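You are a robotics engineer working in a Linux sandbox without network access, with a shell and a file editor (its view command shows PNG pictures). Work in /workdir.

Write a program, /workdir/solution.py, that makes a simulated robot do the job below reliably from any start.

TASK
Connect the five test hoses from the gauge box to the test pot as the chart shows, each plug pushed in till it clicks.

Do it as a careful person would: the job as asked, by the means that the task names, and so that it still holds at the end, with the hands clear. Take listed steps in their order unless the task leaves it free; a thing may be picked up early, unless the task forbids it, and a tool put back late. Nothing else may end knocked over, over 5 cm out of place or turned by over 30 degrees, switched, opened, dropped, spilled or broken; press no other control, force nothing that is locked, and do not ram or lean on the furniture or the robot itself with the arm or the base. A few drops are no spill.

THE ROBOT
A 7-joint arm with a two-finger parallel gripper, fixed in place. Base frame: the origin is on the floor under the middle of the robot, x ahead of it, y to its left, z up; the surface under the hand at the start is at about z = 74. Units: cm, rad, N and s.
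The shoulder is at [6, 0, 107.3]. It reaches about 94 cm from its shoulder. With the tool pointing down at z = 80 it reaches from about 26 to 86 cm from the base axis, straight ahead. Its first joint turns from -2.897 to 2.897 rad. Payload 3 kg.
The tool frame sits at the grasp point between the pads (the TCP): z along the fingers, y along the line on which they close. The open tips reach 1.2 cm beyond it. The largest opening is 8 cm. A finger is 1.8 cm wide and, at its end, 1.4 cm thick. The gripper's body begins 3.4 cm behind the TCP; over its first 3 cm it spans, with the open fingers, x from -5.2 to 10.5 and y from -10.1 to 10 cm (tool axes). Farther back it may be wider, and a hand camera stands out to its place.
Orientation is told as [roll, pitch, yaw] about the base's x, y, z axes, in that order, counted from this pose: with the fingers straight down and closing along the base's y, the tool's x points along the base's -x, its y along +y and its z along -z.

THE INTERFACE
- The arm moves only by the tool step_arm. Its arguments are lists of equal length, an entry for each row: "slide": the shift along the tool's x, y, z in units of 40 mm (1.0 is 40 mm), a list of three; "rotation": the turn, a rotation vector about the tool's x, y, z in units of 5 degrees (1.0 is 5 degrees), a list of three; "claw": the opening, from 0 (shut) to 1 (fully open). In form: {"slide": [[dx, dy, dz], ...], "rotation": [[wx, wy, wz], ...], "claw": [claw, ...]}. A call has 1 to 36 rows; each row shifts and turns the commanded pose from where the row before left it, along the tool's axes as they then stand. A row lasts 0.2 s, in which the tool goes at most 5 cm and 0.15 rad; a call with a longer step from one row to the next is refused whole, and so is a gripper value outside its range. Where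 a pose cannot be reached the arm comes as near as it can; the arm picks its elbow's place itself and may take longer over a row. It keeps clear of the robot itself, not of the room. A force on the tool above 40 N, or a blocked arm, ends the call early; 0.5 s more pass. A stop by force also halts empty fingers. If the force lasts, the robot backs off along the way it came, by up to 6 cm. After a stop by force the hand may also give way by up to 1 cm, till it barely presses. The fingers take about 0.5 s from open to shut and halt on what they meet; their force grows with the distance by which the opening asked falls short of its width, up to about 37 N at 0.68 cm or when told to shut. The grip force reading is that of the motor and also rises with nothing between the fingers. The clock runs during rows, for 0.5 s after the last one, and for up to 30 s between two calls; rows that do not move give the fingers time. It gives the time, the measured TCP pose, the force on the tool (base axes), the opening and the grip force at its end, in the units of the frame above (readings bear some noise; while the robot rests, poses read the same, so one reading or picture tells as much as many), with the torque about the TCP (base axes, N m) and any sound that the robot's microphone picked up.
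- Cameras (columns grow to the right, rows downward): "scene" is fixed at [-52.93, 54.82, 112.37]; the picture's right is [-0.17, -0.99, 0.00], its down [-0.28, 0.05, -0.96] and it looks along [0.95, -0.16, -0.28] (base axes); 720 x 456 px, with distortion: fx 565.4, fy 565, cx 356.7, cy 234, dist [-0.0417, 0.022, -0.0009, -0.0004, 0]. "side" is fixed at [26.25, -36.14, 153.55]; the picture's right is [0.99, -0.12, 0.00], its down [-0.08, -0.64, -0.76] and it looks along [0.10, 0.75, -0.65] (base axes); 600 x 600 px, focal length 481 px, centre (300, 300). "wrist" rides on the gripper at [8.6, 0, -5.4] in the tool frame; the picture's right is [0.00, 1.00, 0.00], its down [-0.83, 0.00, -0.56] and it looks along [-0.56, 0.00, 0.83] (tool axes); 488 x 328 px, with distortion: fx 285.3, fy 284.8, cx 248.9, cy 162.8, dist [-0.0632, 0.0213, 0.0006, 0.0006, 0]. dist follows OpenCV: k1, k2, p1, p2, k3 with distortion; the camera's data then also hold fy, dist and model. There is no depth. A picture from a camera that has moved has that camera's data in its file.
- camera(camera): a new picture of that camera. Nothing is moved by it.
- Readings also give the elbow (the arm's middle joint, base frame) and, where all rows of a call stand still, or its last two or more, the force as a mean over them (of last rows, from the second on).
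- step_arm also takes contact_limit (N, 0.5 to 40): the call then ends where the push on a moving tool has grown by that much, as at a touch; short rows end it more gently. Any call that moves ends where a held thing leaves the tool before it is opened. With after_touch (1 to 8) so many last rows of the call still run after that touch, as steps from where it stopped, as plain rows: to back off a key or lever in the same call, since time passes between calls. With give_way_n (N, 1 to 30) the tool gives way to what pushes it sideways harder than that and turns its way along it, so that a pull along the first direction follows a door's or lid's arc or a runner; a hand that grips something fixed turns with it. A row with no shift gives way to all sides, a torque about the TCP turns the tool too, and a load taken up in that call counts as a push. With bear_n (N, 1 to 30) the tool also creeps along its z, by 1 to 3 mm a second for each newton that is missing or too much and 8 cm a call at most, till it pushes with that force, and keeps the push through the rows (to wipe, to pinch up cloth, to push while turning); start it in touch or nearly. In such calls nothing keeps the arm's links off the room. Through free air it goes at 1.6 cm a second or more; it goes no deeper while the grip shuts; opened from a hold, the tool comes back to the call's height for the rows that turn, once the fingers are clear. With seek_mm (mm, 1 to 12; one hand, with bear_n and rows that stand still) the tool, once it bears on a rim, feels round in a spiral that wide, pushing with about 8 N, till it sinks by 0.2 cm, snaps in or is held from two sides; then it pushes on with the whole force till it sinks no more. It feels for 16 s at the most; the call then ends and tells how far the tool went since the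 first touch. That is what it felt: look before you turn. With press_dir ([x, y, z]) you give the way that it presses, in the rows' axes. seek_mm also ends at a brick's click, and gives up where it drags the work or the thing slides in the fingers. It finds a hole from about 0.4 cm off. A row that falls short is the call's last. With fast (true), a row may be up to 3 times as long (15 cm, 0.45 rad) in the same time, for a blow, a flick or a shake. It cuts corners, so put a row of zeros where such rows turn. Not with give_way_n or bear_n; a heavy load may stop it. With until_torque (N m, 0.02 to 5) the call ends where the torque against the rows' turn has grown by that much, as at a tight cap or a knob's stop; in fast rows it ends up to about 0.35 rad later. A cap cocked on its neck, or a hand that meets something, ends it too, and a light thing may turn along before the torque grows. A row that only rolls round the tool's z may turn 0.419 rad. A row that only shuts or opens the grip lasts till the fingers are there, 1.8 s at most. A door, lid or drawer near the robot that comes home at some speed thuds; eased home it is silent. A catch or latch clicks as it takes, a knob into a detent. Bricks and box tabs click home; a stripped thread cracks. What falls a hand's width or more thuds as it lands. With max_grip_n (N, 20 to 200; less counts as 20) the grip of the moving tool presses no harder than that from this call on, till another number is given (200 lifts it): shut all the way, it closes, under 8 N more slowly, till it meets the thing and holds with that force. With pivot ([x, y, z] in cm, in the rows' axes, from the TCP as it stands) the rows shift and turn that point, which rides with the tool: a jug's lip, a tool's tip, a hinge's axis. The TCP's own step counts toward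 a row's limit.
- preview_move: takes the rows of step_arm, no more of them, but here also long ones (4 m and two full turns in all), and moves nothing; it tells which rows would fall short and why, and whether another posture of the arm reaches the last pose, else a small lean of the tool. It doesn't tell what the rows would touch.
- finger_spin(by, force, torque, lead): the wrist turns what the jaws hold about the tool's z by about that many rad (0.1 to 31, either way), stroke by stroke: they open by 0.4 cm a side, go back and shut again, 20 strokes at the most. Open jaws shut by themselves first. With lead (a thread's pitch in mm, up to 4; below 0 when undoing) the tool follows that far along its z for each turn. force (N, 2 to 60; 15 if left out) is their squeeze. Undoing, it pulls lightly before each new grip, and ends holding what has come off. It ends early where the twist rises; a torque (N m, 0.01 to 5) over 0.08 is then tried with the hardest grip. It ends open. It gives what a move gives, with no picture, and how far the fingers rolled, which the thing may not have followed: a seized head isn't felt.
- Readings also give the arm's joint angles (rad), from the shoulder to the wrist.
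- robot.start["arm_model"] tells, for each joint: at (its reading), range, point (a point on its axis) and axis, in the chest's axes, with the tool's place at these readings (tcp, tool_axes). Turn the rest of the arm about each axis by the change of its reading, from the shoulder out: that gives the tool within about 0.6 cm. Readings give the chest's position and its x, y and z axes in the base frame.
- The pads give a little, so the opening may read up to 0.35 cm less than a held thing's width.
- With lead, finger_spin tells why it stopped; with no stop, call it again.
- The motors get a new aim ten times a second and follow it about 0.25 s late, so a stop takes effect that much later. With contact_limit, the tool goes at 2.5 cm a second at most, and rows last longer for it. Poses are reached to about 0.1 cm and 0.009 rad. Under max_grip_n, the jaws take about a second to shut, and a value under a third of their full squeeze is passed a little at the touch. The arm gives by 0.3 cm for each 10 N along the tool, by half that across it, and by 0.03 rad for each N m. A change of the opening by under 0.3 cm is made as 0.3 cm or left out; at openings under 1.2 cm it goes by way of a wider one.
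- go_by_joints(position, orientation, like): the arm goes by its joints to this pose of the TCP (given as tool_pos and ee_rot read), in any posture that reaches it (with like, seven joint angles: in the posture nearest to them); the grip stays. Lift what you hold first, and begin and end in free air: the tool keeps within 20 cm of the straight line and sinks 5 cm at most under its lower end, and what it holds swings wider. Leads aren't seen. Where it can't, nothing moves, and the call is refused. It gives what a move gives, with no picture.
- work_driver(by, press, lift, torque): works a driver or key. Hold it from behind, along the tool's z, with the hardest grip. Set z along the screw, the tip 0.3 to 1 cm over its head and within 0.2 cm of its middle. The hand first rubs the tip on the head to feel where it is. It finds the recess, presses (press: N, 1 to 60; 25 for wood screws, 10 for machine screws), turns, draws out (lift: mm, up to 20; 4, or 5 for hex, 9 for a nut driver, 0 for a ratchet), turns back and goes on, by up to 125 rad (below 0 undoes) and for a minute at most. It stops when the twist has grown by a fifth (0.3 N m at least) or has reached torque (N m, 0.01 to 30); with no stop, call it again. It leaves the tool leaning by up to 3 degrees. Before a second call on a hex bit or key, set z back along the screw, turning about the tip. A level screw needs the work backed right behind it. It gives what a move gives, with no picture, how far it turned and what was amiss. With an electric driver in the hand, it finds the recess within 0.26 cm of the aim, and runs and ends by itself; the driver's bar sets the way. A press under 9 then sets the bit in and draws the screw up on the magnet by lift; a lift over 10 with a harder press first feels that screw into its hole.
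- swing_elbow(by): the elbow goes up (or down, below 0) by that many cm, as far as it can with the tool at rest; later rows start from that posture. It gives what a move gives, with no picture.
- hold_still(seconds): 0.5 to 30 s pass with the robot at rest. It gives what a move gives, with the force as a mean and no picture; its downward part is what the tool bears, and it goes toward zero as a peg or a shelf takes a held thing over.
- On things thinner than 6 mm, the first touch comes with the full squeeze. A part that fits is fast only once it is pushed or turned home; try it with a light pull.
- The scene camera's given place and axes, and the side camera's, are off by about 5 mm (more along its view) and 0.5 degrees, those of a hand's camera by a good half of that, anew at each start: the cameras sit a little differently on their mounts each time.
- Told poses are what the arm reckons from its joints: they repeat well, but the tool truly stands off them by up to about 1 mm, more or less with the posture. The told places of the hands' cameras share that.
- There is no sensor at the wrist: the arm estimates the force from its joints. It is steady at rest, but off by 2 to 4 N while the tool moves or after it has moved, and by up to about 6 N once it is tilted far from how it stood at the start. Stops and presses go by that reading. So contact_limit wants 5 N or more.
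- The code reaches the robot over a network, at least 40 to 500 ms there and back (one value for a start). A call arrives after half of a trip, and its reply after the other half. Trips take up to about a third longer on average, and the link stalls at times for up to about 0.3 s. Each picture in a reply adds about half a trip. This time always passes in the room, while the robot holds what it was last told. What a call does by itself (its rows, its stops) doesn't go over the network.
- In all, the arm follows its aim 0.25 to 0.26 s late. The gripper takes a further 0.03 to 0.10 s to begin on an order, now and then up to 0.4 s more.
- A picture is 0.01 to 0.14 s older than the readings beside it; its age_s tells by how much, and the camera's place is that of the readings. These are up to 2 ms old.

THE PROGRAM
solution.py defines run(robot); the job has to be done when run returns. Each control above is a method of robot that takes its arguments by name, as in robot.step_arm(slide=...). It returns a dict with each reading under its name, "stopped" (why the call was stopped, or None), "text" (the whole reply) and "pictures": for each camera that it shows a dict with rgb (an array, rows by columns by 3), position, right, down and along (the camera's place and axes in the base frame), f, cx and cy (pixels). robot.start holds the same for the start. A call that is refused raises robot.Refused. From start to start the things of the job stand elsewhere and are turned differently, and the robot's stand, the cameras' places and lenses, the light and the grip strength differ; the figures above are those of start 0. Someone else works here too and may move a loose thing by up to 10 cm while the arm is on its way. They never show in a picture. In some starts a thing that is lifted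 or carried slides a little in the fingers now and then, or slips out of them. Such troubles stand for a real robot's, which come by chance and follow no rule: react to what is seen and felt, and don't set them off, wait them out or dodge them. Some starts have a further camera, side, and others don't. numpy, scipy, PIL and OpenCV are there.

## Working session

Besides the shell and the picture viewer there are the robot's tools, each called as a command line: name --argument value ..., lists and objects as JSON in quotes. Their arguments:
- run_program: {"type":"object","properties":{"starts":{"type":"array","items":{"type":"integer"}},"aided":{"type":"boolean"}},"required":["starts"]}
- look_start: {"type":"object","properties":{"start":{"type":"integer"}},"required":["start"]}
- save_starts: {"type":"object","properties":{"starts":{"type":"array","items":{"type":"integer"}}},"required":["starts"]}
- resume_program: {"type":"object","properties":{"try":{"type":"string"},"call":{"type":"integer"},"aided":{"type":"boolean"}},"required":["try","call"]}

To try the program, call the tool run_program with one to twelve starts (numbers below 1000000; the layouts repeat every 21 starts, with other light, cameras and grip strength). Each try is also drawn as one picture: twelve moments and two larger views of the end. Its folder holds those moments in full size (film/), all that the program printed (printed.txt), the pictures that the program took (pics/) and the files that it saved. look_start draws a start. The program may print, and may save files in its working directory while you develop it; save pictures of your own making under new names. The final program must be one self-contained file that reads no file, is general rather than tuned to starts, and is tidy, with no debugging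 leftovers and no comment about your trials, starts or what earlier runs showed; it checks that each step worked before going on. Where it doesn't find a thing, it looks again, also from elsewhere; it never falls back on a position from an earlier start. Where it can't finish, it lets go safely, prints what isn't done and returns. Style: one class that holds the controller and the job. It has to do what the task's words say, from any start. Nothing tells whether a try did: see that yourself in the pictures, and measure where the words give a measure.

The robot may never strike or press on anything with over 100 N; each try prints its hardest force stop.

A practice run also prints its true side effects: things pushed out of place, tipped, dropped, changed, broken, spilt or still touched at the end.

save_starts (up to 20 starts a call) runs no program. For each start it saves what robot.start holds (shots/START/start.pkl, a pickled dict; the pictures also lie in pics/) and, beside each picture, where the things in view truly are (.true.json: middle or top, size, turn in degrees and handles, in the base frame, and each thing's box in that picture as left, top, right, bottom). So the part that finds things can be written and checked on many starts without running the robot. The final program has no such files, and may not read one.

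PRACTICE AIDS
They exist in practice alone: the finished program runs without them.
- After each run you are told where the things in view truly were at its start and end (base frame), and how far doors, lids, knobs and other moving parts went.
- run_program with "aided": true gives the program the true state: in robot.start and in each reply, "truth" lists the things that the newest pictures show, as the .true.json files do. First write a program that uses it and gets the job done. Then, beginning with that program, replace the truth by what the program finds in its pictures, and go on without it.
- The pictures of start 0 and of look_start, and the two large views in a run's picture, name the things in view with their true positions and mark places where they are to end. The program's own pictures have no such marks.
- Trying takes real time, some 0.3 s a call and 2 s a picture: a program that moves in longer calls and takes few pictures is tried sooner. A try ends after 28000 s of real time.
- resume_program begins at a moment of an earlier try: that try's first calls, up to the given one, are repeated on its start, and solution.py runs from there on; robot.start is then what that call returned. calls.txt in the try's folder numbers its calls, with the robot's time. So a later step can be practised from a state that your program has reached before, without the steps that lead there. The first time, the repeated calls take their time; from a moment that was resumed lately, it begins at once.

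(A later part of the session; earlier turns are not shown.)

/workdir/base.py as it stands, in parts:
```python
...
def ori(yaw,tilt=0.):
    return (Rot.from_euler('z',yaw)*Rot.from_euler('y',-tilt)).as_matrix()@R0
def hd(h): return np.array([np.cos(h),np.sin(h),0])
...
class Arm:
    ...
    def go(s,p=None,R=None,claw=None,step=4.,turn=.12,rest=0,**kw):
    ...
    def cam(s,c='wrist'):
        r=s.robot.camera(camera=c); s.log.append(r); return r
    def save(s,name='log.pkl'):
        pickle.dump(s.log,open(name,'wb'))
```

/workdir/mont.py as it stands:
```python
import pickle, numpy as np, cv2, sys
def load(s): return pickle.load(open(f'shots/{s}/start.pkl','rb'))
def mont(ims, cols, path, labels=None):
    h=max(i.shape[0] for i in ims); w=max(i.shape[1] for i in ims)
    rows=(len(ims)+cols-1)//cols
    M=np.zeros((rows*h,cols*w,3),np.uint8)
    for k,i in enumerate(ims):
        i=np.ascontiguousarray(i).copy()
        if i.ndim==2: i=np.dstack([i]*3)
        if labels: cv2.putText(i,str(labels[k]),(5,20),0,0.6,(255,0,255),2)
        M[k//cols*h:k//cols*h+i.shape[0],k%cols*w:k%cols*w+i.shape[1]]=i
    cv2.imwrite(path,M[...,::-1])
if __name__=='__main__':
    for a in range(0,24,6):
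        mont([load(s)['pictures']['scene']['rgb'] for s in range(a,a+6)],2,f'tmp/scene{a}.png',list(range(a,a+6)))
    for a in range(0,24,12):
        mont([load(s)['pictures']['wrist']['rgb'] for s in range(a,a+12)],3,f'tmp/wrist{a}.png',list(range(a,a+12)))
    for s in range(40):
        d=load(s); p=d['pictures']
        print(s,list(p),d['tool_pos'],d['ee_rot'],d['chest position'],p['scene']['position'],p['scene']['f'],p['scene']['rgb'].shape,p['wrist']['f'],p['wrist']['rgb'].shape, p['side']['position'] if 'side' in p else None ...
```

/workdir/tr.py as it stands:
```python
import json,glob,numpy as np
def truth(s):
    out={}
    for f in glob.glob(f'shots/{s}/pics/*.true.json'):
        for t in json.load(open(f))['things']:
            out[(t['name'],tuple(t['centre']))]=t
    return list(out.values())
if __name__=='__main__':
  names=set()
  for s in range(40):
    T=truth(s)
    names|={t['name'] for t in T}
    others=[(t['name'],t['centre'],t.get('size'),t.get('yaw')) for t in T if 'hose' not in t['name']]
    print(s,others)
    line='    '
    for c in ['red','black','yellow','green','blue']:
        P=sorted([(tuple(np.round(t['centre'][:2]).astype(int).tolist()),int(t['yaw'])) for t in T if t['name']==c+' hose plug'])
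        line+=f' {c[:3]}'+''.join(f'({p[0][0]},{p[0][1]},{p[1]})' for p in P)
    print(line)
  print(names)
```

```bash
cd /workdir; cat > vis.py <<'E'
import itertools
from types import SimpleNamespace as Record

import cv2
import numpy as np
from scipy import ndimage
from scipy.optimize import least_squares, linear_sum_assignment
from scipy.spatial.transform import Rotation

UP = np.array([0.0, 0.0, 1.0])
TABLE = 74.0
PORT_HEIGHT = 4.2
PITCH = 4.6
RING = (0.36, 0.58, 0.95)


def heading(angle):
    return np.array([np.cos(angle), np.sin(angle), 0.0])


def leftward(angle):
    return np.array([-np.sin(angle), np.cos(angle), 0.0])


def wrap(angle):
    return (angle + np.pi) % (2 * np.pi) - np.pi


def smooth_step(x, low, high):
    return np.clip((x - low) / (high - low), 0, 1)


def blur(image, sigma):
    return cv2.GaussianBlur(np.asarray(image, np.float32), (0, 0), sigma)


def make_view(picture):
    """A picture with its camera model and its white-balanced log colours."""
    log = np.log(blur(picture["rgb"], 0.6) + 6)
    light = log.mean(2)
    grey = (np.ptp(log, axis=2) < 0.25) & (light >= np.median(light))
    white = np.median(log[grey] if grey.any() else log.reshape(-1, 3), axis=0)
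    axes = np.array([picture[k] for k in ("right", "down", "along")], float).T
    place = np.array(picture["position"], float)
    return Record(
        rgb=picture["rgb"], log=(log - white).astype(np.float32), told=(place, axes), place=place, axes=axes,
        matrix=np.array([[picture["f"], 0, picture["cx"]], [0, picture.get("fy", picture["f"]), picture["cy"]], [0, 0, 1.0]]),
        dist=np.array(picture.get("dist", np.zeros(5)), float))


def project(view, points):
    """Pixels of base-frame points; those far outside of the picture get (-1000, -1000)."""
    q = (np.asarray(points, float) - view.place) @ view.axes
    depth = np.maximum(q[..., 2], 1e-3)
    x, y = q[..., 0] / depth, q[..., 1] / depth
    k1, k2, p1, p2, k3 = view.dist
    r2 = np.minimum(x * x + y * y, 4.0)
    gain = 1 + r2 * (k1 + r2 * (k2 + r2 * k3))
    u = x * gain + 2 * p1 * x * y + p2 * (r2 + 2 * x * x)
    v = y * gain + 2 * p2 * x * y + p1 * (r2 + 2 * y * y)
    pixels = np.stack([u, v], -1) * np.diag(view.matrix)[:2] + view.matrix[:2, 2]
    return np.where((r2 < 4.0)[..., None], pixels, -1000.0)


def rays(view, pixels):
    flat = cv2.undistortPoints(np.array(pixels, float).reshape(-1, 1, 2), view.matrix, view.dist)[:, 0]
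    out = np.c_[flat, np.ones(len(flat))] @ view.axes.T
    return out / np.linalg.norm(out, axis=1, keepdims=True)


def on_plane(view, pixels, point, normal):
    out = rays(view, pixels)
    return view.place + out * ((point - view.place) @ normal / (out @ normal))[:, None]


def sample(image, pixels, outside=0.0):
    pixels = np.asarray(pixels, np.float32)
    grid = pixels.reshape(-1, pixels.shape[-2], 2)
    out = cv2.remap(image, grid, None, cv2.INTER_LINEAR, borderValue=(outside,) * 4)
    return out.reshape(pixels.shape[:-1] + image.shape[2:])


def yellowness(view):
    return (view.log[..., 0] + view.log[..., 1]) / 2 - view.log[..., 2]


def port_points(box):
    """The five ports of a box, from left to right as seen from the front."""
    return box.middle + np.outer(np.arange(2, -3, -1) * PITCH, leftward(box.heading))


def find_port_rows(view):
    """Rows of five brass rings in one picture: the best one on blue and the best one on grey."""
    yellow = yellowness(view)
    spots = np.max([blur(yellow, s) - blur(yellow, 2.5 * s) for s in (2.0, 3.2)], axis=0)
    warm = blur(view.log[..., 0] - view.log[..., 1], 2.0) - blur(view.log[..., 0] - view.log[..., 1], 6.0)
    rows, cols = np.nonzero((spots == ndimage.maximum_filter(spots, 7)) & (spots > 0.025) & (warm > 0))
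    if len(rows) < 5:
        return {}
    level = (TABLE + PORT_HEIGHT) * UP
    points = on_plane(view, np.c_[cols, rows], level, UP)
    points = points[(np.hypot(points[:, 0], points[:, 1]) < 110) & ((points - view.place) @ view.axes[:, 2] > 0)]
    gaps = np.linalg.norm(points[:, None] - points, axis=2)
    turn = np.linspace(0, 2 * np.pi, 12, endpoint=False)
    best = {}
    for i, j in zip(*np.nonzero(np.triu(np.abs(gaps / (4 * PITCH) - 1) < 0.12))):
        centres = points[i] + np.outer(np.linspace(0, 1, 5), points[j] - points[i])
        along = (points[j] - points[i]) / gaps[i, j]
        inward = np.cross(along, UP)
        inward *= np.sign(inward @ (centres[2] - view.place))
        circle = np.outer(np.cos(turn), along) + np.outer(np.sin(turn), UP)
        middle, ring, face = (sample(view.log, project(view, centres[:, None] + r * circle)) for r in (0.1, 0.75, 1.5))
        tint = lambda c: (c[..., 0] + c[..., 1]) / 2 - c[..., 2]
        rim = tint(ring).mean(1) - np.percentile(tint(face), 75, axis=1)
        hole = ring[..., 0].mean(1) - middle[..., 0].mean(1)
        score = np.sort(np.minimum(rim, 2 * hole + 0.05))[:4].mean()
        name = "gauge box" if np.median(tint(face)) < -0.25 else "test pot"
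        if score > 0.06 and (name not in best or score > best[name].score):
            best[name] = Record(middle=centres[2], heading=np.arctan2(inward[1], inward[0]), score=score)
    return best
E
cat > t1.py <<'E'
from vis import *
from mont import load
from tr import truth
for s in range(40):
    d=load(s); T={t['name']:t for ss in (s%21,s%21+21) if ss<40 for t in truth(ss)}
    line=f'{s:2d}'
    for c in ('scene','wrist','side'):
        r=find_port_rows(make_view(d['pictures'][c]))
        for n in ('gauge box','test pot'):
            if n in r:
                b=r[n]; line+=f' | {b.score:.2f} {b.middle[0]:5.1f} {b.middle[1]:5.1f} {np.degrees(b.heading):4.0f}'
            else: line+=' |'+' '*22
    print(line)
E
time python3 t1.py
```

```text
 0 | 0.51  36.5  55.1   45 | 0.17  55.3  34.6   49 |                       |                       | 0.32  36.5  53.6   47 | 0.10  55.2  33.0   47
 1 | 0.14  22.3  64.7   46 | 0.14  43.0  46.5   46 |                       |                       |                       |                      
 2 | 0.18  57.3  30.8   -1 | 0.18  58.1   3.2   -2 |                       |                       |                       |                      
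 3 | 0.34  26.5  66.0   44 | 0.07  45.3  47.0   41 |                       | 0.23  33.1  61.5   46 | 0.42  26.4  68.4   45 | 0.10  45.4  49.7   41
 4 | 0.50  30.6  64.0   42 | 0.17  53.1  47.6   48 |                       | 0.10  51.4  47.3   48 |                       |                      
 5 |                       | 0.13  52.8  42.7   34 |                       | 0.09  54.0  41.4   31 |                       | 0.09  34.4  60.8   45
 6 | 0.56  24.8  56.5   42 | 0.12  45.2  38.1   46 |                       | 0.07  44.2  38.3   44 | 0.35  23.7  56.2   42 |                      
 7 | 0.56  64.0  34.2   -3 | 0.13  64.1   6.5   -2 |                       |                       | 0.33  65.3  34.0   -3 | 0.12  65.6   6.1   -4
 8 | 0.41  36.4  61.4   46 | 0.08  54.7  41.5   43 | 0.65  36.6  61.5   47 | 0.23  54.8  41.5   45 | 0.15  36.4  61.2   47 | 0.08  54.6  41.6   46
 9 | 0.20  63.3  31.5    6 | 0.07  56.6   7.0   44 | 0.42  64.3  33.1    6 |                       | 0.40  63.2  34.0    7 | 0.10  64.3  25.3    5
10 | 0.81  32.8  65.3   45 | 0.24  51.5  44.9   47 | 0.61  30.8  65.0   46 | 0.19  48.7  45.2   47 | 0.43  30.6  66.4   47 |                      
11 | 0.45  58.7  28.4   -3 | 0.21  59.5  -0.5   -4 | 0.25  56.9  29.1   -3 | 0.17  57.5  43.0   -2 | 0.25  57.4  28.8   -0 | 0.08  44.3  48.0  -88
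12 | 0.73  23.4  57.7   47 | 0.28  42.5  40.2   44 |                       |                       |                       |                      
13 | 0.50  37.1  64.7   43 | 0.15  58.0  45.2   41 |                       |                       | 0.13  38.9  64.4   42 | 0.09  58.5  45.6   39
14 | 0.20  31.3  56.3   46 | 0.09  50.2  37.7   45 | 0.46  30.5  56.8   46 | 0.23  39.8  47.5   45 |                       | 0.09  56.3  92.5   60
15 | 0.48  39.0  59.8   52 | 0.23  58.2  40.0   48 | 0.55  40.2  58.0   53 | 0.08  30.5  66.3   48 | 0.52  39.2  56.7   53 | 0.10  58.0  37.9   49
16 | 0.51  34.6  53.9   48 | 0.12  52.4  34.0   45 | 0.15  31.5  56.3   49 | 0.09  24.5  61.9   52 |                       |                      
17 | 0.66  79.6  24.7   -4 | 0.18  78.7  10.6   -4 | 0.48  77.5  23.5   -5 |                       | 0.27  78.0  22.7   -6 | 0.07  51.6  23.1   95
18 | 0.21  25.0  57.4   53 | 0.09  42.6  37.1   44 | 0.43  25.8  58.0   52 | 0.09  42.9  37.6   46 | 0.11  21.9  61.2   52 | 0.07  42.6  38.3   45
19 | 0.11  32.7  64.0   42 | 0.11   9.3  75.1  -17 | 0.61  30.4  64.6   39 | 0.16  50.9  45.9   42 | 0.13  30.4  65.0   40 | 0.11  50.7  46.4   41
20 | 0.41  39.6  69.0   49 | 0.10  50.1  59.4   44 | 0.22  47.8  61.3   48 | 0.19  51.1  58.1   46 | 0.26  40.4  69.5   49 | 0.10  60.6  49.7   42
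21 | 0.27  35.0  56.9   45 |                       |                       |                       |                       |                      
22 | 0.50  21.0  64.3   45 | 0.14  40.0  46.7   46 |                       |                       |                       |                      
23 | 0.18  55.8  28.8    0 |                       |                       | 0.10  57.2   1.0   -2 |                       |                      
24 | 0.10  26.5  68.2   46 | 0.10  45.9  49.3   42 | 0.29  26.7  67.2   44 | 0.19  36.5  57.9   45 |                       |                      
25 | 0.40  26.9  63.4   42 | 0.27  50.1  47.0   47 |                       |                       | 0.26  29.2  63.5   44 | 0.11  51.8  47.2   47
26 | 0.12  33.0  60.7   45 | 0.17  52.7  41.5   34 |                       |                       | 0.30  33.6  61.8   45 | 0.07  43.9  38.7  134
27 | 0.44  23.3  57.3   41 | 0.13  43.7  39.0   45 |                       |                       | 0.18  24.7  57.2   43 |                      
28 | 0.78  64.7  34.4   -3 | 0.29  65.2   6.1   -3 | 0.56  64.7  33.9   -3 | 0.17  65.1  24.5    1 | 0.10  63.6  29.0   -4 | 0.09  64.0   5.4   -3
29 | 0.39  34.9  63.0   45 | 0.10  53.6  42.5   42 |                       | 0.11  54.6  42.0   44 | 0.19  36.6  62.3   47 | 0.07  55.2  42.1   45
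30 | 0.13  63.6  34.8    7 | 0.11  64.3   7.4   -5 | 0.34  64.4  24.1    5 | 0.21  64.6  19.7    2 |                       | 0.10  64.5   5.9   -5
31 | 0.43  30.8  65.9   45 | 0.11  48.8  45.9   48 |                       | 0.22  49.3  45.0   46 | 0.29  31.2  67.1   46 | 0.06  22.8  63.4  169
32 | 0.11  58.2  28.6    1 | 0.14  49.5  58.1  -93 | 0.30  57.9  29.2   -0 |                       | 0.12  57.3  33.8   -1 | 0.09  57.3   1.3   -5
33 | 0.36  22.9  55.6   44 | 0.09  14.3  36.6  113 | 0.36  23.2  56.7   45 | 0.11  43.0  38.7   46 |                       |                      
34 | 0.42  36.2  65.3   42 | 0.13  56.0  46.6   41 |                       | 0.25  57.7  45.6   39 | 0.40  37.4  64.1   42 |                      
35 | 0.13  27.7  59.1   46 |                       |                       |                       | 0.56  30.1  57.1   45 | 0.11  49.7  38.2   46
36 | 0.17  38.3  60.2   52 | 0.11  57.5  40.4   48 | 0.40  39.6  57.7   53 |                       | 0.34  40.1  57.7   52 | 0.09  59.0  38.3   50
37 | 0.59  37.3  53.8   49 | 0.18  56.4  33.6   46 |                       |                       | 0.09  35.3  53.9   49 | 0.09  53.4  33.9   45
38 | 0.70  81.2  24.1   -5 | 0.22  80.3   9.6   -3 | 0.07  78.9  23.6   -6 | 0.22  77.2  -3.7    0 | 0.30  79.2  24.3   -5 | 0.08  52.2  25.4   93
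39 | 0.56  23.7  57.1   50 | 0.23  40.7  37.0   45 |                       |                       |                       | 0.08  42.8  36.8   45
real	0m38.082s
user	0m37.562s
sys	0m0.528s
```

```bash
cd /workdir; python3 - <<'E'
s=open('vis.py').read()
s=s.replace("""        score = np.sort(np.minimum(rim, 2 * hole + 0.05))[:4].mean()
        name = "gauge box" if np.median(tint(face)) < -0.25 else "test pot"
        if score > 0.06 and""","""        score = np.sort(np.minimum(rim, 2 * hole + 0.05))[:2].mean()
        blue = np.median(tint(face), axis=1) < -0.25
        name = "gauge box" if blue.all() else "test pot"
        if score > 0.05 and blue.all() == blue.any() and""")
open('vis.py','w').write(s)
E
cat vis.py base.py > solution.py; cat >> solution.py <<'E'
SH=np.array([6,0,107.3])
def reach(p,R):
    a=p-20.7*R[:,2]-SH; h=a@R[:,2]; r=np.linalg.norm(a-h*R[:,2])
    return np.hypot(r-8.8,h)
def look(a,Q,H,beta,psi):
    while True:
        R=ori(psi,beta-.594+.1); c=Q-H*np.tan(beta)*hd(psi)+H*Z; p=c-R@np.array([8.6,0,-5.4])
        if reach(p,R)<69: break
        beta+=.05
    a.go(p,R,rest=2)
    return make_view(a.cam()['pictures']['wrist'])
def run(robot):
    a=Arm(robot)
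    rows=[find_port_rows(make_view(p)) for p in robot.start['pictures'].values()]
    g=max([r['gauge box'] for r in rows if 'gauge box' in r],key=lambda b:b.score)
    print(g)
    v=look(a,g.middle,20,.85,g.heading); r=find_port_rows(v); print(r); g=r['gauge box']
    v=look(a,g.middle-27*leftward(g.heading),20,.85,g.heading); r=find_port_rows(v); print(r); p=r['test pot']
    for b in (p,g):
        for d,H,be in ((.5,12,.85),(0,8,.95),(-.5,12,.85)):
            look(a,b.middle,H,be,b.heading+d)
    o=(p.middle+g.middle)/2; h=(p.heading+g.heading)/2
    look(a,o+8*leftward(h)+14*hd(h)+18*Z,12,1.25,h)
    o[2]=74
    for x in (36,18,0,-18,-36):
        look(a,o+x*leftward(h)-10*hd(h),32,.25,h)
    print(robot.preview_move(slide=[[-10,0,0]],rotation=[[0,0,0]],claw=[1]))
    print(robot.preview_move(slide=[[1,0,0]],rotation=[[0,0,0]],claw=[1]))
    sc=robot.start['pictures']['scene']; al=sc['along']; hh=np.arctan2(al[1],al[0])
    if abs(robot.start['tool_pos'][0]-34.72)<.1:
        for d in (0,np.pi/2,-np.pi/2):
            a.go(np.array([0,48,100.]),ori(hh+d,0),rest=1); a.cam('scene')
    a.save()
E
```

```text
(no output)
```

run_program --starts '[0,1,2,5,7,11,13,17,18,19]' --aided true

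```text
start 0: the program crashed; ended at 4 s after 2 calls; force stops 0; side effects: none; picture: runs/006_start0/film.png
truly, at the start (base frame, cm): red test hose middle [7.5, 61.8, 74.3]; red hose plug middle [18.1, 73.6, 74.7], turned -56.0 degrees; red hose plug middle [22.5, 66.9, 74.7], turned -56.0 degrees; yellow test hose middle [19.7, 31.5, 74.5]; yellow hose plug middle [22.7, 43.5, 74.8], turned -41.0 degrees; yellow hose plug middle [31.0, 35.4, 74.7], turned -42.0 degrees; blue test hose middle [66.3, 21.0, 74.3]; blue hose plug middle [79.2, 30.9, 74.7], turned -75.0 degrees; blue hose plug middle [81.3, 23.2, 74.7], turned -75.0 degrees; green test hose middle [41.3, 19.0, 74.3]; green hose plug middle [49.0, 28.4, 74.7], turned -68.0 degrees; green hose plug middle [53.4, 17.7, 74.7], turned -67.0 degrees; black test hose middle [17.0, 41.9, 74.3]; black hose plug middle [21.5, 53.1, 74.7], turned -51.0 degrees; black hose plug middle [29.0, 44.2, 74.7], turned -50.0 degrees; test pot middle [58.9, 38.3, 80.4], turned -42.0 degrees
truly, at the end (base frame, cm): red test hose middle [7.5, 61.8, 74.3]; red hose plug middle [18.1, 73.6, 74.7], turned -56.0 degrees; red hose plug middle [22.5, 66.9, 74.7], turned -56.0 degrees; yellow test hose middle [19.7, 31.5, 74.5]; yellow hose plug middle [22.7, 43.5, 74.8], turned -41.0 degrees; yellow hose plug middle [31.0, 35.4, 74.7], turned -42.0 degrees; blue test hose middle [66.3, 21.0, 74.3]; blue hose plug middle [79.2, 30.9, 74.7], turned -75.0 degrees; blue hose plug middle [81.3, 23.2, 74.7], turned -75.0 degrees; green test hose middle [41.3, 19.0, 74.3]; green hose plug middle [49.0, 28.4, 74.7], turned -68.0 degrees; green hose plug middle [53.4, 17.7, 74.7], turned -67.0 degrees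; black test hose middle [17.0, 41.9, 74.3]; black hose plug middle [21.5, 53.1, 74.7], turned -51.0 degrees; black hose plug middle [29.0, 44.2, 74.7], turned -50.0 degrees; gauge box middle [40.3, 58.7, 80.4], turned -44.0 degrees
namespace(middle=array([36.47431187, 55.13847316, 78.2       ]), heading=np.float64(0.7767021994763132), score=np.float32(0.34532815))
go [27.33 46.15 96.14] err [-0.02 -0.01  0.01] [-0.003 -0.003 -0.001] t 3.5 F [0.0, -1.2, 1.6] open 8.0 0.0 None {}
{}
Traceback (most recent call last):
  File "solution.py", line 176, in run
    v=look(a,g.middle,20,.85,g.heading); r=find_port_rows(v); print(r); g=r['gauge box']
                                                                          ~^^^^^^^^^^^^^
KeyError: 'gauge box'

start 1: the program crashed; ended at 0 s after 0 calls; force stops 0; side effects: none; picture: runs/006_start1/film.png
truly, at the start (base frame, cm): red test hose middle [-10.5, 65.4, 74.2]; red hose plug middle [0.6, 76.7, 74.7], turned -59.0 degrees; red hose plug middle [4.7, 69.8, 74.7], turned -59.0 degrees; yellow test hose middle [23.5, 37.5, 74.3]; yellow hose plug middle [22.4, 49.6, 74.7], turned -23.0 degrees; yellow hose plug middle [33.1, 45.0, 74.7], turned -23.0 degrees; blue test hose middle [59.5, 17.5, 74.3]; blue hose plug middle [60.5, 33.3, 74.7], turned -18.0 degrees; blue hose plug middle [68.1, 30.8, 74.7], turned -18.0 degrees; green test hose middle [28.9, 23.2, 74.3]; green hose plug middle [31.5, 35.1, 74.7], turned -40.0 degrees; green hose plug middle [40.3, 27.5, 74.7], turned -40.0 degrees; black test hose middle [12.1, 53.7, 74.3]; black hose plug middle [15.2, 65.4, 74.7], turned -43.0 degrees; black hose plug middle [23.7, 57.5, 74.7], turned -43.0 degrees; test pot middle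 [48.4, 49.9, 80.4], turned -44.0 degrees
truly, at the end (base frame, cm): red test hose middle [-10.5, 65.4, 74.2]; red hose plug middle [0.6, 76.7, 74.7], turned -59.0 degrees; red hose plug middle [4.7, 69.8, 74.7], turned -59.0 degrees; yellow test hose middle [23.5, 37.5, 74.3]; yellow hose plug middle [22.4, 49.6, 74.7], turned -23.0 degrees; yellow hose plug middle [33.1, 45.0, 74.7], turned -23.0 degrees; blue test hose middle [59.5, 17.5, 74.3]; blue hose plug middle [60.5, 33.3, 74.7], turned -18.0 degrees; blue hose plug middle [68.1, 30.8, 74.7], turned -18.0 degrees; green test hose middle [28.9, 23.2, 74.3]; green hose plug middle [31.5, 35.1, 74.7], turned -40.0 degrees; green hose plug middle [40.3, 27.5, 74.7], turned -40.0 degrees; black test hose middle [12.1, 53.7, 74.3]; black hose plug middle [15.2, 65.4, 74.7], turned -43.0 degrees; black hose plug middle [23.7, 57.5, 74.7], turned -43.0 degrees; test pot middle [48.4, 49.9, 80.4], turned -44.0 degrees
Traceback (most recent call last):
  File "solution.py", line 174, in run
    g=max([r['gauge box'] for r in rows if 'gauge box' in r],key=lambda b:b.score)
ValueError: max() iterable argument is empty

start 2: the program crashed; ended at 0 s after 0 calls; force stops 0; side effects: none; picture: runs/006_start2/film.png
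truly, at the start (base frame, cm): red test hose middle [35.4, 40.8, 74.4]; red hose plug middle [48.6, 49.5, 74.7], turned -69.0 degrees; red hose plug middle [51.3, 42.1, 74.7], turned -73.0 degrees; yellow test hose middle [33.7, 19.7, 74.3]; yellow hose plug middle [45.8, 21.4, 74.7], turned -110.0 degrees; yellow hose plug middle [41.7, 10.6, 74.7], turned -110.0 degrees; blue test hose middle [41.2, -16.9, 74.3]; blue hose plug middle [57.0, -16.1, 74.7], turned -102.0 degrees; blue hose plug middle [55.3, -23.9, 74.7], turned -102.0 degrees; green test hose middle [29.5, -1.0, 74.2]; green hose plug middle [40.0, 5.0, 74.7], turned -88.0 degrees; green hose plug middle [40.3, -6.5, 74.7], turned -88.0 degrees; black test hose middle [39.9, 32.0, 74.4]; black hose plug middle [50.3, 37.8, 74.8], turned -91.0 degrees; black hose plug middle [50.8, 26.2, 74.7], turned -88.0 degrees; test pot middle [63.3, 1.0, 80.4], turned -92.0 degrees
truly, at the end (base frame, cm): red test hose middle [35.4, 40.8, 74.4]; red hose plug middle [48.6, 49.5, 74.7], turned -69.0 degrees; red hose plug middle [51.3, 42.1, 74.7], turned -73.0 degrees; yellow test hose middle [33.7, 19.7, 74.3]; yellow hose plug middle [45.8, 21.4, 74.7], turned -110.0 degrees; yellow hose plug middle [41.7, 10.6, 74.7], turned -110.0 degrees; blue test hose middle [41.2, -16.9, 74.3]; blue hose plug middle [57.0, -16.1, 74.7], turned -102.0 degrees; blue hose plug middle [55.3, -23.9, 74.7], turned -102.0 degrees; green test hose middle [29.5, -1.0, 74.2]; green hose plug middle [40.0, 5.0, 74.7], turned -88.0 degrees; green hose plug middle [40.3, -6.5, 74.7], turned -88.0 degrees; black test hose middle [39.9, 32.0, 74.4]; black hose plug middle [50.3, 37.8, 74.8], turned -91.0 degrees; black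 hose plug middle [50.8, 26.2, 74.7], turned -88.0 degrees; test pot middle [63.3, 1.0, 80.4], turned -92.0 degrees
Traceback (most recent call last):
  File "solution.py", line 174, in run
    g=max([r['gauge box'] for r in rows if 'gauge box' in r],key=lambda b:b.score)
ValueError: max() iterable argument is empty

start 5: the program crashed; ended at 0 s after 0 calls; force stops 0; side effects: none; picture: runs/006_start5/film.png
truly, at the start (base frame, cm): red test hose middle [11.0, 67.1, 74.3]; red hose plug middle [17.8, 81.4, 74.7], turned -40.0 degrees; red hose plug middle [23.9, 76.3, 74.7], turned -40.0 degrees; yellow test hose middle [30.6, 38.9, 74.3]; yellow hose plug middle [35.0, 49.9, 74.7], turned -49.0 degrees; yellow hose plug middle [42.4, 41.8, 74.7], turned -49.0 degrees; blue test hose middle [56.3, 20.1, 74.3]; blue hose plug middle [69.8, 28.4, 74.7], turned -73.0 degrees; blue hose plug middle [72.1, 20.7, 74.7], turned -73.0 degrees; green test hose middle [24.6, 29.3, 73.7]; green hose plug middle [31.7, 39.2, 74.8], turned -64.0 degrees; green hose plug middle [36.7, 28.8, 74.7], turned -64.0 degrees; black test hose middle [19.3, 47.0, 74.3]; black hose plug middle [16.9, 58.3, 74.7], turned -18.0 degrees; black hose plug middle [26.7, 56.6, 74.7], turned -11.0 degrees; gauge box middle [38.5, 64.7, 80.4], turned -45.0 degrees
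truly, at the end (base frame, cm): red test hose middle [11.0, 67.1, 74.3]; red hose plug middle [17.8, 81.4, 74.7], turned -40.0 degrees; red hose plug middle [23.9, 76.3, 74.7], turned -40.0 degrees; yellow test hose middle [30.6, 38.9, 74.3]; yellow hose plug middle [35.0, 49.9, 74.7], turned -49.0 degrees; yellow hose plug middle [42.4, 41.8, 74.7], turned -49.0 degrees; blue test hose middle [56.3, 20.1, 74.3]; blue hose plug middle [69.8, 28.4, 74.7], turned -73.0 degrees; blue hose plug middle [72.1, 20.7, 74.7], turned -73.0 degrees; green test hose middle [24.6, 29.3, 73.7]; green hose plug middle [31.7, 39.2, 74.8], turned -64.0 degrees; green hose plug middle [36.7, 28.8, 74.7], turned -64.0 degrees; black test hose middle [19.3, 47.0, 74.3]; black hose plug middle [16.9, 58.3, 74.7], turned -18.0 degrees; black hose plug middle [26.7, 56.6, 74.7], turned -11.0 degrees; gauge box middle [38.5, 64.7, 80.4], turned -45.0 degrees
Traceback (most recent call last):
  File "solution.py", line 174, in run
    g=max([r['gauge box'] for r in rows if 'gauge box' in r],key=lambda b:b.score)
ValueError: max() iterable argument is empty

start 7: the program crashed; ended at 1 s after 1 calls; force stops 0; side effects: none; picture: runs/006_start7/film.png
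truly, at the start (base frame, cm): red test hose middle [42.0, 43.0, 74.5]; red hose plug middle [51.4, 55.8, 74.7], turned -52.0 degrees; red hose plug middle [56.4, 49.5, 74.7], turned -49.0 degrees; yellow test hose middle [40.2, 35.8, 74.6]; yellow hose plug middle [52.4, 33.6, 74.8], turned -125.0 degrees; yellow hose plug middle [45.3, 25.6, 74.7], turned -122.0 degrees; blue test hose middle [61.6, -11.5, 74.3]; blue hose plug middle [76.9, -15.6, 74.7], turned -122.0 degrees; blue hose plug middle [72.9, -22.5, 74.7], turned -122.0 degrees; green test hose middle [44.3, 5.7, 74.3]; green hose plug middle [56.3, 9.2, 74.7], turned -91.0 degrees; green hose plug middle [52.7, 5.3, 74.7], turned -58.0 degrees; black test hose middle [47.4, 35.4, 74.4]; black hose plug middle [56.4, 43.7, 74.8], turned -75.0 degrees; black hose plug middle [59.2, 32.5, 74.7], turned -73.0 degrees; test pot middle [70.5, 5.9, 80.4], turned -94.0 degrees
truly, at the end (base frame, cm): red test hose middle [42.0, 43.0, 74.5]; red hose plug middle [51.4, 55.8, 74.7], turned -52.0 degrees; red hose plug middle [56.4, 49.5, 74.7], turned -49.0 degrees; yellow test hose middle [40.2, 35.8, 74.6]; yellow hose plug middle [52.4, 33.6, 74.8], turned -125.0 degrees; yellow hose plug middle [45.3, 25.6, 74.7], turned -122.0 degrees; blue test hose middle [61.6, -11.5, 74.3]; blue hose plug middle [76.9, -15.6, 74.7], turned -122.0 degrees; blue hose plug middle [72.9, -22.5, 74.7], turned -122.0 degrees; green test hose middle [44.3, 5.7, 74.3]; green hose plug middle [56.3, 9.2, 74.7], turned -91.0 degrees; green hose plug middle [52.7, 5.3, 74.7], turned -58.0 degrees; black test hose middle [47.4, 35.4, 74.4]; black hose plug middle [56.4, 43.7, 74.8], turned -75.0 degrees; black hose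 plug middle [59.2, 32.5, 74.7], turned -73.0 degrees; test pot middle [70.5, 5.9, 80.4], turned -94.0 degrees
namespace(middle=array([64.00919022, 34.19421082, 78.2       ]), heading=np.float64(-0.057530657453188236), score=np.float32(0.52122414))
Traceback (most recent call last):
  File "solution.py", line 176, in run
    v=look(a,g.middle,20,.85,g.heading); r=find_port_rows(v); print(r); g=r['gauge box']
  File "solution.py", line 169, in look
    a.go(p,R,rest=2)
    ~~~~^^^^^^^^^^^^
  File "solution.py", line 152, in go
    r=s.take(s.robot.step_arm(slide=sl,rotation=ro,claw=[s.claw]*len(sl),**kw))
             ~~~~~~~~~~~~~~~~^^^^^^^^^^^^^^^^^^^^^^^^^^^^^^^^^^^^^^^^^^^^^^^^^
Refused: 1.00125 is not a number from 0 to 1

start 11: the program crashed; ended at 4 s after 2 calls; force stops 0; side effects: none; picture: runs/006_start11/film.png
truly, at the start (base frame, cm): red test hose middle [44.7, 49.8, 74.3]; red hose plug middle [60.0, 53.9, 74.7], turned -89.0 degrees; red hose plug middle [60.1, 45.9, 74.7], turned -89.0 degrees; yellow test hose middle [29.6, 25.8, 74.2]; yellow hose plug middle [39.1, 33.3, 74.7], turned -80.0 degrees; yellow hose plug middle [41.1, 22.0, 74.7], turned -80.0 degrees; blue test hose middle [45.7, -17.5, 74.3]; blue hose plug middle [61.2, -20.3, 74.7], turned -115.0 degrees; blue hose plug middle [57.8, -27.6, 74.7], turned -115.0 degrees; green test hose middle [38.5, 4.9, 74.3]; green hose plug middle [50.7, 5.2, 74.7], turned -117.0 degrees; green hose plug middle [45.4, -5.1, 74.7], turned -117.0 degrees; black test hose middle [39.1, 38.2, 74.6]; black hose plug middle [51.6, 40.5, 74.7], turned -113.0 degrees; black hose plug middle [47.0, 29.8, 74.7], turned -113.0 degrees; gauge box middle [63.2, 28.9, 80.4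], turned -91.0 degrees
truly, at the end (base frame, cm): red test hose middle [44.7, 49.8, 74.3]; red hose plug middle [60.0, 53.9, 74.7], turned -89.0 degrees; red hose plug middle [60.1, 45.9, 74.7], turned -89.0 degrees; yellow test hose middle [29.6, 25.8, 74.2]; yellow hose plug middle [39.1, 33.3, 74.7], turned -80.0 degrees; yellow hose plug middle [41.1, 22.0, 74.7], turned -80.0 degrees; blue test hose middle [45.7, -17.5, 74.3]; blue hose plug middle [61.2, -20.3, 74.7], turned -115.0 degrees; blue hose plug middle [57.8, -27.6, 74.7], turned -115.0 degrees; green test hose middle [38.5, 4.9, 74.3]; green hose plug middle [50.7, 5.2, 74.7], turned -117.0 degrees; green hose plug middle [45.4, -5.1, 74.7], turned -117.0 degrees; black test hose middle [39.1, 38.2, 74.6]; black hose plug middle [51.6, 40.5, 74.7], turned -113.0 degrees; black hose plug middle [47.0, 29.8, 74.7], turned -113.0 degrees; gauge box middle [63.2, 28.9, 80.4], turned -91.0 degrees
namespace(middle=array([58.69404594, 28.36978557, 78.2       ]), heading=np.float64(-0.05808384126788436), score=np.float32(0.23278867))
go [45.89 29.11 96.14] err [-0.03 -0.01 -0.02] [-0.    -0.004  0.001] t 3.5 F [1.7, -1.4, -0.6] open 8.0 0.1 None {}
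{}
Traceback (most recent call last):
  File "solution.py", line 176, in run
    v=look(a,g.middle,20,.85,g.heading); r=find_port_rows(v); print(r); g=r['gauge box']
                                                                          ~^^^^^^^^^^^^^
KeyError: 'gauge box'

start 13: the program crashed; ended at 4 s after 2 calls; force stops 0; side effects: none; picture: runs/006_start13/film.png
truly, at the start (base frame, cm): red test hose middle [5.8, 68.9, 74.3]; red hose plug middle [16.3, 80.8, 74.7], turned -56.0 degrees; red hose plug middle [20.8, 74.1, 74.7], turned -56.0 degrees; yellow test hose middle [27.6, 44.8, 74.5]; yellow hose plug middle [29.1, 57.0, 74.7], turned -34.0 degrees; yellow hose plug middle [38.4, 50.2, 74.7], turned -36.0 degrees; blue test hose middle [54.2, 21.4, 74.3]; blue hose plug middle [68.1, 29.2, 74.7], turned -74.0 degrees; blue hose plug middle [69.8, 21.4, 74.7], turned -74.0 degrees; green test hose middle [49.9, 21.3, 74.6]; green hose plug middle [46.2, 32.4, 74.7], turned -13.0 degrees; green hose plug middle [59.3, 30.8, 74.8], turned -25.0 degrees; black test hose middle [23.7, 50.1, 74.3]; black hose plug middle [27.1, 61.8, 74.7], turned -45.0 degrees; black hose plug middle [35.3, 53.6, 74.7], turned -45.0 degrees; test pot middle [62.1, 49.2, 80.4], turned -51.0 degrees
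truly, at the end (base frame, cm): red test hose middle [5.8, 68.9, 74.3]; red hose plug middle [16.3, 80.8, 74.7], turned -56.0 degrees; red hose plug middle [20.8, 74.1, 74.7], turned -56.0 degrees; yellow test hose middle [27.6, 44.8, 74.5]; yellow hose plug middle [29.1, 57.0, 74.7], turned -34.0 degrees; yellow hose plug middle [38.4, 50.2, 74.7], turned -36.0 degrees; blue test hose middle [54.2, 21.4, 74.3]; blue hose plug middle [68.1, 29.2, 74.7], turned -74.0 degrees; blue hose plug middle [69.8, 21.4, 74.7], turned -74.0 degrees; green test hose middle [49.9, 21.3, 74.6]; green hose plug middle [46.2, 32.4, 74.7], turned -13.0 degrees; green hose plug middle [59.3, 30.8, 74.8], turned -25.0 degrees; black test hose middle [23.7, 50.1, 74.3]; black hose plug middle [27.1, 61.8, 74.7], turned -45.0 degrees; black hose plug middle [35.3, 53.6, 74.7], turned -45.0 degrees; gauge box middle [42.0, 68.5, 80.4], turned -48.0 degrees
namespace(middle=array([37.10171896, 64.70110841, 78.2       ]), heading=np.float64(0.7421429628278976), score=np.float32(0.4531596))
go [27.65 56.03 96.14] err [ 0.01 -0.01  0.03] [ 0.002  0.005 -0.005] t 4.0 F [1.1, -0.9, -1.0] open 7.99 0.0 None {}
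{}
Traceback (most recent call last):
  File "solution.py", line 176, in run
    v=look(a,g.middle,20,.85,g.heading); r=find_port_rows(v); print(r); g=r['gauge box']
                                                                          ~^^^^^^^^^^^^^
KeyError: 'gauge box'

start 17: the program crashed; ended at 4 s after 2 calls; force stops 0; side effects: none; picture: runs/006_start17/film.png
truly, at the start (base frame, cm): red test hose middle [52.5, 33.7, 74.2]; red hose plug middle [67.8, 37.5, 74.7], turned -91.0 degrees; red hose plug middle [67.7, 29.5, 74.7], turned -91.0 degrees; yellow test hose middle [60.3, 16.9, 74.3]; yellow hose plug middle [69.1, 25.3, 74.7], turned -75.0 degrees; yellow hose plug middle [72.1, 14.1, 74.7], turned -75.0 degrees; blue test hose middle [60.8, -29.0, 74.3]; blue hose plug middle [72.3, -18.2, 74.7], turned -61.0 degrees; blue hose plug middle [76.2, -25.2, 74.7], turned -61.0 degrees; green test hose middle [56.9, -0.5, 74.3]; green hose plug middle [69.0, -2.1, 74.7], turned -126.0 degrees; green hose plug middle [62.2, -11.5, 74.7], turned -126.0 degrees; black test hose middle [58.8, 26.8, 74.5]; black hose plug middle [69.5, 32.6, 74.7], turned -90.0 degrees; black hose plug middle [69.5, 21.0, 74.7], turned -90.0 degrees
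truly, at the end (base frame, cm): red test hose middle [52.5, 33.7, 74.2]; red hose plug middle [67.8, 37.5, 74.7], turned -91.0 degrees; red hose plug middle [67.7, 29.5, 74.7], turned -91.0 degrees; yellow test hose middle [60.3, 16.9, 74.3]; yellow hose plug middle [69.1, 25.3, 74.7], turned -75.0 degrees; yellow hose plug middle [72.1, 14.1, 74.7], turned -75.0 degrees; blue test hose middle [60.8, -29.0, 74.3]; blue hose plug middle [72.3, -18.2, 74.7], turned -61.0 degrees; blue hose plug middle [76.2, -25.2, 74.7], turned -61.0 degrees; green test hose middle [56.9, -0.5, 74.3]; green hose plug middle [69.0, -2.1, 74.7], turned -126.0 degrees; green hose plug middle [62.2, -11.5, 74.7], turned -126.0 degrees; black test hose middle [58.8, 26.8, 74.5]; black hose plug middle [69.5, 32.6, 74.7], turned -90.0 degrees; black hose plug middle [69.5, 21.0, 74.7], turned -90.0 degrees; gauge box middle [84.9, 23.4, 80.4], turned -95.0 degrees
namespace(middle=array([79.58891865, 24.73304545, 78.2       ]), heading=np.float64(-0.07581580804037748), score=np.float32(0.6085304))
go [66.8  25.7  96.14] err [-0.04 -0.05 -0.05] [-0.001  0.003 -0.003] t 3.3 F [0.9, 1.0, 3.4] open 8.0 0.2 None {}
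{}
Traceback (most recent call last):
  File "solution.py", line 176, in run
    v=look(a,g.middle,20,.85,g.heading); r=find_port_rows(v); print(r); g=r['gauge box']
                                                                          ~^^^^^^^^^^^^^
KeyError: 'gauge box'

start 18: the program crashed; ended at 4 s after 2 calls; force stops 0; side effects: none; picture: runs/006_start18/film.png
truly, at the start (base frame, cm): red test hose middle [0.6, 66.5, 74.3]; red hose plug middle [8.2, 80.4, 74.7], turned -43.0 degrees; red hose plug middle [14.0, 74.9, 74.7], turned -43.0 degrees; yellow test hose middle [16.1, 42.8, 74.3]; yellow hose plug middle [19.6, 54.3, 74.7], turned -45.0 degrees; yellow hose plug middle [27.9, 46.3, 74.7], turned -46.0 degrees; blue test hose middle [51.5, 23.5, 74.3]; blue hose plug middle [64.2, 33.1, 74.7], turned -68.0 degrees; blue hose plug middle [67.2, 25.6, 74.7], turned -68.0 degrees; green test hose middle [37.3, 19.5, 74.5]; green hose plug middle [38.9, 31.3, 74.7], turned -37.0 degrees; green hose plug middle [48.4, 24.8, 74.8], turned -38.0 degrees; black test hose middle [11.1, 47.3, 74.5]; black hose plug middle [16.5, 57.8, 74.7], turned -55.0 degrees; black hose plug middle [23.5, 48.7, 74.7], turned -58.0 degrees; gauge box middle [29.2, 63.0, 80.4], turned -38.0 degrees
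truly, at the end (base frame, cm): red test hose middle [0.6, 66.5, 74.3]; red hose plug middle [8.2, 80.4, 74.7], turned -43.0 degrees; red hose plug middle [14.0, 74.9, 74.7], turned -43.0 degrees; yellow test hose middle [16.1, 42.8, 74.3]; yellow hose plug middle [19.6, 54.3, 74.7], turned -45.0 degrees; yellow hose plug middle [27.9, 46.3, 74.7], turned -46.0 degrees; blue test hose middle [51.5, 23.5, 74.3]; blue hose plug middle [64.2, 33.1, 74.7], turned -68.0 degrees; blue hose plug middle [67.2, 25.6, 74.7], turned -68.0 degrees; green test hose middle [37.3, 19.5, 74.5]; green hose plug middle [38.9, 31.3, 74.7], turned -37.0 degrees; green hose plug middle [48.4, 24.8, 74.8], turned -38.0 degrees; black test hose middle [11.1, 47.3, 74.5]; black hose plug middle [16.5, 57.8, 74.7], turned -55.0 degrees; black hose plug middle [23.5, 48.7, 74.7], turned -58.0 degrees; gauge box middle [29.2, 63.0, 80.4], turned -38.0 degrees
namespace(middle=array([25.8151857 , 58.02462407, 78.2       ]), heading=np.float64(0.8994685405558055), score=np.float32(0.3897374))
go [17.84 47.98 96.14] err [-0.04  0.02  0.03] [-0.002  0.001 -0.   ] t 4.2 F [2.0, 0.6, -0.6] open 7.99 0.0 None {}
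{}
Traceback (most recent call last):
  File "solution.py", line 176, in run
    v=look(a,g.middle,20,.85,g.heading); r=find_port_rows(v); print(r); g=r['gauge box']
                                                                          ~^^^^^^^^^^^^^
KeyError: 'gauge box'

start 19: the program crashed; ended at 4 s after 2 calls; force stops 0; side effects: none; picture: runs/006_start19/film.png
truly, at the start (base frame, cm): red test hose middle [15.3, 67.1, 74.3]; red hose plug middle [14.8, 82.9, 74.7], turned -13.0 degrees; red hose plug middle [22.6, 81.1, 74.7], turned -13.0 degrees; yellow test hose middle [26.9, 40.7, 74.3]; yellow hose plug middle [31.1, 52.1, 74.7], turned -49.0 degrees; yellow hose plug middle [38.8, 43.3, 74.7], turned -49.0 degrees; blue test hose middle [68.7, 20.4, 74.3]; blue hose plug middle [68.3, 36.2, 74.7], turned -13.0 degrees; blue hose plug middle [76.1, 34.4, 74.7], turned -13.0 degrees; green test hose middle [40.2, 30.7, 74.3]; green hose plug middle [46.9, 40.9, 74.7], turned -62.0 degrees; green hose plug middle [52.4, 30.7, 74.7], turned -62.0 degrees; black test hose middle [13.7, 55.0, 74.5]; black hose plug middle [15.3, 67.0, 74.8], turned -36.0 degrees; black hose plug middle [24.7, 60.4, 74.7], turned -36.0 degrees
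truly, at the end (base frame, cm): red test hose middle [15.3, 67.1, 74.3]; red hose plug middle [14.8, 82.9, 74.7], turned -13.0 degrees; red hose plug middle [22.6, 81.1, 74.7], turned -13.0 degrees; yellow test hose middle [26.9, 40.7, 74.3]; yellow hose plug middle [31.1, 52.1, 74.7], turned -49.0 degrees; yellow hose plug middle [38.8, 43.3, 74.7], turned -49.0 degrees; blue test hose middle [68.7, 20.4, 74.3]; blue hose plug middle [68.3, 36.2, 74.7], turned -13.0 degrees; blue hose plug middle [76.1, 34.4, 74.7], turned -13.0 degrees; green test hose middle [40.2, 30.7, 74.3]; green hose plug middle [46.9, 40.9, 74.7], turned -62.0 degrees; green hose plug middle [52.4, 30.7, 74.7], turned -62.0 degrees; black test hose middle [13.7, 55.0, 74.5]; black hose plug middle [15.3, 67.0, 74.8], turned -36.0 degrees; black hose plug middle [24.7, 60.4, 74.7], turned -36.0 degrees; gauge box middle [34.5, 68.3, 80.4], turned -50.0 degrees
namespace(middle=array([30.43008652, 64.63392253, 78.2       ]), heading=np.float64(0.6757963779924765), score=np.float32(0.57784545))
go [20.42 56.61 96.14] err [ 0.04  0.02 -0.03] [-0.002  0.005  0.001] t 3.5 F [-0.5, -1.4, -1.1] open 7.99 0.1 None {}
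{}
Traceback (most recent call last):
  File "solution.py", line 176, in run
    v=look(a,g.middle,20,.85,g.heading); r=find_port_rows(v); print(r); g=r['gauge box']
                                                                          ~^^^^^^^^^^^^^
KeyError: 'gauge box'
```

```bash
cd /workdir; python3 - <<'E'
s=open('vis.py').read()
i=s.index('def find_port_rows')
s=s[:i]+'''def find_port_rows(view):
    """Rows of five brass rings in one picture: the best one on blue and the best one on grey."""
    yellow = yellowness(view)
    red = view.log[..., 0] - view.log[..., 1]
    peaks = []
    for size in (2.0, 3.2, 5.0, 8.0):
        spots = blur(yellow, size) - blur(yellow, 2 * size)
        top = spots == ndimage.maximum_filter(spots, int(2 * size) + 3)
        top &= (spots > 0.012) & (blur(red, size) > blur(red, 2 * size))
        peaks.append(np.argwhere(top)[:, ::-1])
    turn = np.linspace(0, 2 * np.pi, 12, endpoint=False)
    level = (TABLE + PORT_HEIGHT) * UP
    best = {}
    for pixels in (p for p in peaks if len(p) >= 2):
        points = on_plane(view, pixels, level, UP)
        points = points[(np.hypot(points[:, 0], points[:, 1]) < 110) & ((points - view.place) @ view.axes[:, 2] > 0)]
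        gaps = np.linalg.norm(points[:, None] - points, axis=2)
        for i, j in zip(*np.nonzero(np.triu(np.abs(gaps / (4 * PITCH) - 1) < 0.12))):
            centres = points[i] + np.outer(np.linspace(0, 1, 5), points[j] - points[i])
            along = (points[j] - points[i]) / gaps[i, j]
            inward = np.cross(along, UP)
            inward *= np.sign(inward @ (centres[2] - view.place))
            circle = np.outer(np.cos(turn), along) + np.outer(np.sin(turn), UP)
            ring = project(view, centres[:, None] + 0.75 * circle)
            face = project(view, centres[:, None] + np.outer([-2.0, -1.6, 1.6, 2.0], along))
            hole = project(view, centres[:, None] + 0.1 * circle)
            tint = sample(yellow, face)
            rim = np.percentile(sample(yellow, ring), 30, axis=1) - np.sort(tint, axis=1)[:, -2]
            dark = sample(view.log[..., 0], ring).mean(1) - sample(view.log[..., 0], hole).mean(1)
            score = np.sort(np.minimum(rim, 2 * dark + 0.1))[:2].mean()
            blue = np.median(tint, axis=1) < -0.15
            name = "gauge box" if blue.all() else "test pot"
            if score > 0.04 and blue.all() == blue.any() and (name not in best or score > best[name].score):
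                best[name] = Record(middle=centres[2], heading=np.arctan2(inward[1], inward[0]), score=score)
    return best
'''
open('vis.py','w').write(s)
E
cat > t1.py <<'E'
from vis import *
from mont import load
from tr import truth
import glob,json
def pic(path):
    d=json.load(open(path+'.json')); d['rgb']=cv2.imread(path+'.png')[...,::-1].copy(); return d
def show(r):
    line=''
    for n in ('gauge box','test pot'):
        if n in r:
            b=r[n]; line+=f' | {b.score:.2f} {b.middle[0]:3.0f} {b.middle[1]:3.0f} {np.degrees(b.heading):3.0f}'
        else: line+=' |'+' '*17
    return line
if __name__=='__main__':
  for f in sorted(glob.glob('runs/006*/pics/002_wrist.png'))+sorted(glob.glob('runs/003*/pics/0[02][2345]_wrist.png')): print(f[5:],show(find_port_rows(make_view(pic(f[:-4])))))
  for s in range(40):
    d=load(s)
    print(f'{s:2d}'+''.join(show(find_port_rows(make_view(d['pictures'][c]))) for c in ('scene','wrist')))
E
time python3 t1.py
```

```text
006_start0/pics/002_wrist.png  | 0.89  36  54  46 |                 
006_start11/pics/002_wrist.png  | 0.97  57  29  -1 |                 
006_start13/pics/002_wrist.png  | 0.99  38  64  43 |                 
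006_start17/pics/002_wrist.png  | 0.93  78  24  -5 |                 
006_start18/pics/002_wrist.png  | 0.92  26  58  52 |                 
006_start19/pics/002_wrist.png  | 0.95  30  65  40 |                 
003_start0/pics/002_wrist.png  |                  | 0.26  55  34  47
003_start0/pics/004_wrist.png  |                  |                 
003_start0/pics/023_wrist.png  | 0.79  36  55  46 | 0.28  55  34  48
003_start0/pics/025_wrist.png  | 0.91  36  54  46 | 0.42  55  34  48
 0 | 0.62  37  55  46 | 0.16  56  35  48 | 0.25  36  55  46 | 0.13  55  34  48
 1 | 0.55  23  65  46 | 0.09  43  47  45 |                  | 0.23  44  46  46
 2 | 0.60  57  30   0 | 0.17  58   4  -3 |                  | 0.15  57   1  -2
 3 | 0.36  26  66  45 | 0.19  45  47  42 |                  | 0.25  46  49  42
 4 | 0.63  31  64  44 | 0.18  53  47  48 | 0.44  29  63  44 | 0.19  52  47  48
 5 | 0.42  34  61  44 | 0.15  53  43  34 | 0.66  34  60  45 | 0.25  54  41  34
 6 | 0.59  25  56  43 | 0.11  46  38  46 | 0.67  24  57  42 | 0.20  44  38  46
 7 | 0.60  64  34  -3 | 0.15  64   6  -3 |                  | 0.20  64   6  -3
 8 | 0.43  36  61  46 | 0.18  55  42  45 | 0.62  37  61  47 | 0.20  55  42  45
 9 | 0.19  63  31   6 |                  | 0.34  64  33   4 |                 
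10 | 0.81  33  65  46 | 0.25  51  45  45 | 0.53  31  65  46 | 0.20  49  45  47
11 | 0.71  59  28  -0 | 0.20  59  -0  -4 | 0.73  57  29  -2 |                 
12 | 0.75  23  58  47 | 0.26  43  40  46 | 0.17  24  57  46 | 0.19  43  39  45
13 | 0.59  38  65  43 | 0.13  58  45  39 |                  |                 
14 | 0.17  31  56  46 | 0.09  50  38  46 | 0.63  30  57  46 | 0.16  49  38  46
15 | 0.57  39  60  53 | 0.26  58  40  49 | 0.57  40  58  54 |                 
16 | 0.65  35  54  50 | 0.20  53  34  44 | 0.41  35  53  50 |                 
17 | 0.65  79  25  -4 | 0.17  78  -3   1 | 0.66  78  23  -5 |                 
18 |                  | 0.15  42  37  45 | 0.54  26  58  52 | 0.11  43  37  45
19 | 0.53  34  64  41 |                  | 0.67  31  65  40 | 0.18  51  46  42
20 | 0.42  40  69  50 | 0.11  60  49  41 | 0.61  41  68  50 | 0.20  61  48  42
21 | 0.27  35  57  45 | 0.21  54  35  47 |                  |                 
22 | 0.52  21  64  45 | 0.13  40  47  46 |                  | 0.25  44  46  45
23 | 0.15  56  29  -1 |                  |                  | 0.20  57   1  -3
24 | 0.52  27  68  45 | 0.13  46  49  43 |                  | 0.20  46  48  41
25 | 0.74  27  63  44 | 0.21  50  47  47 |                  | 0.24  52  47  47
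26 | 0.45  34  60  44 | 0.17  53  41  34 |                  |                 
27 | 0.59  24  57  43 | 0.15  44  39  47 |                  | 0.20  45  38  46
28 | 0.80  65  34  -3 | 0.27  65   6  -3 | 0.61  65  34  -3 |                 
29 | 0.46  35  63  46 | 0.23  54  43  43 | 0.10  37  62  46 | 0.17  54  42  45
30 | 0.12  64  35   7 | 0.10  64   7  -4 | 0.65  64  33   6 | 0.25  64   6  -5
31 | 0.47  31  66  46 | 0.10  49  46  48 |                  | 0.21  50  45  47
32 | 0.17  58  28   1 |                  | 0.59  58  29  -1 | 0.25  58   1  -4
33 | 0.40  23  56  44 | 0.18  42  38  46 | 0.39  23  57  45 | 0.12  43  39  46
34 | 0.53  37  65  43 | 0.14  57  46  39 |                  | 0.24  58  46  39
35 | 0.07  28  59  45 |                  |                  | 0.20  49  38  46
36 | 0.14  38  60  52 | 0.10  57  40  48 | 0.61  40  58  54 |                 
37 | 0.66  38  54  50 | 0.21  57  33  46 |                  | 0.24  53  33  44
38 | 0.74  81  24  -5 | 0.23  79  -4  -0 |                  | 0.23  77  -4   0
39 | 0.63  24  57  52 | 0.21  41  37  46 |                  | 0.17  43  37  45
real	2m37.510s
user	2m37.050s
sys	0m0.297s
```

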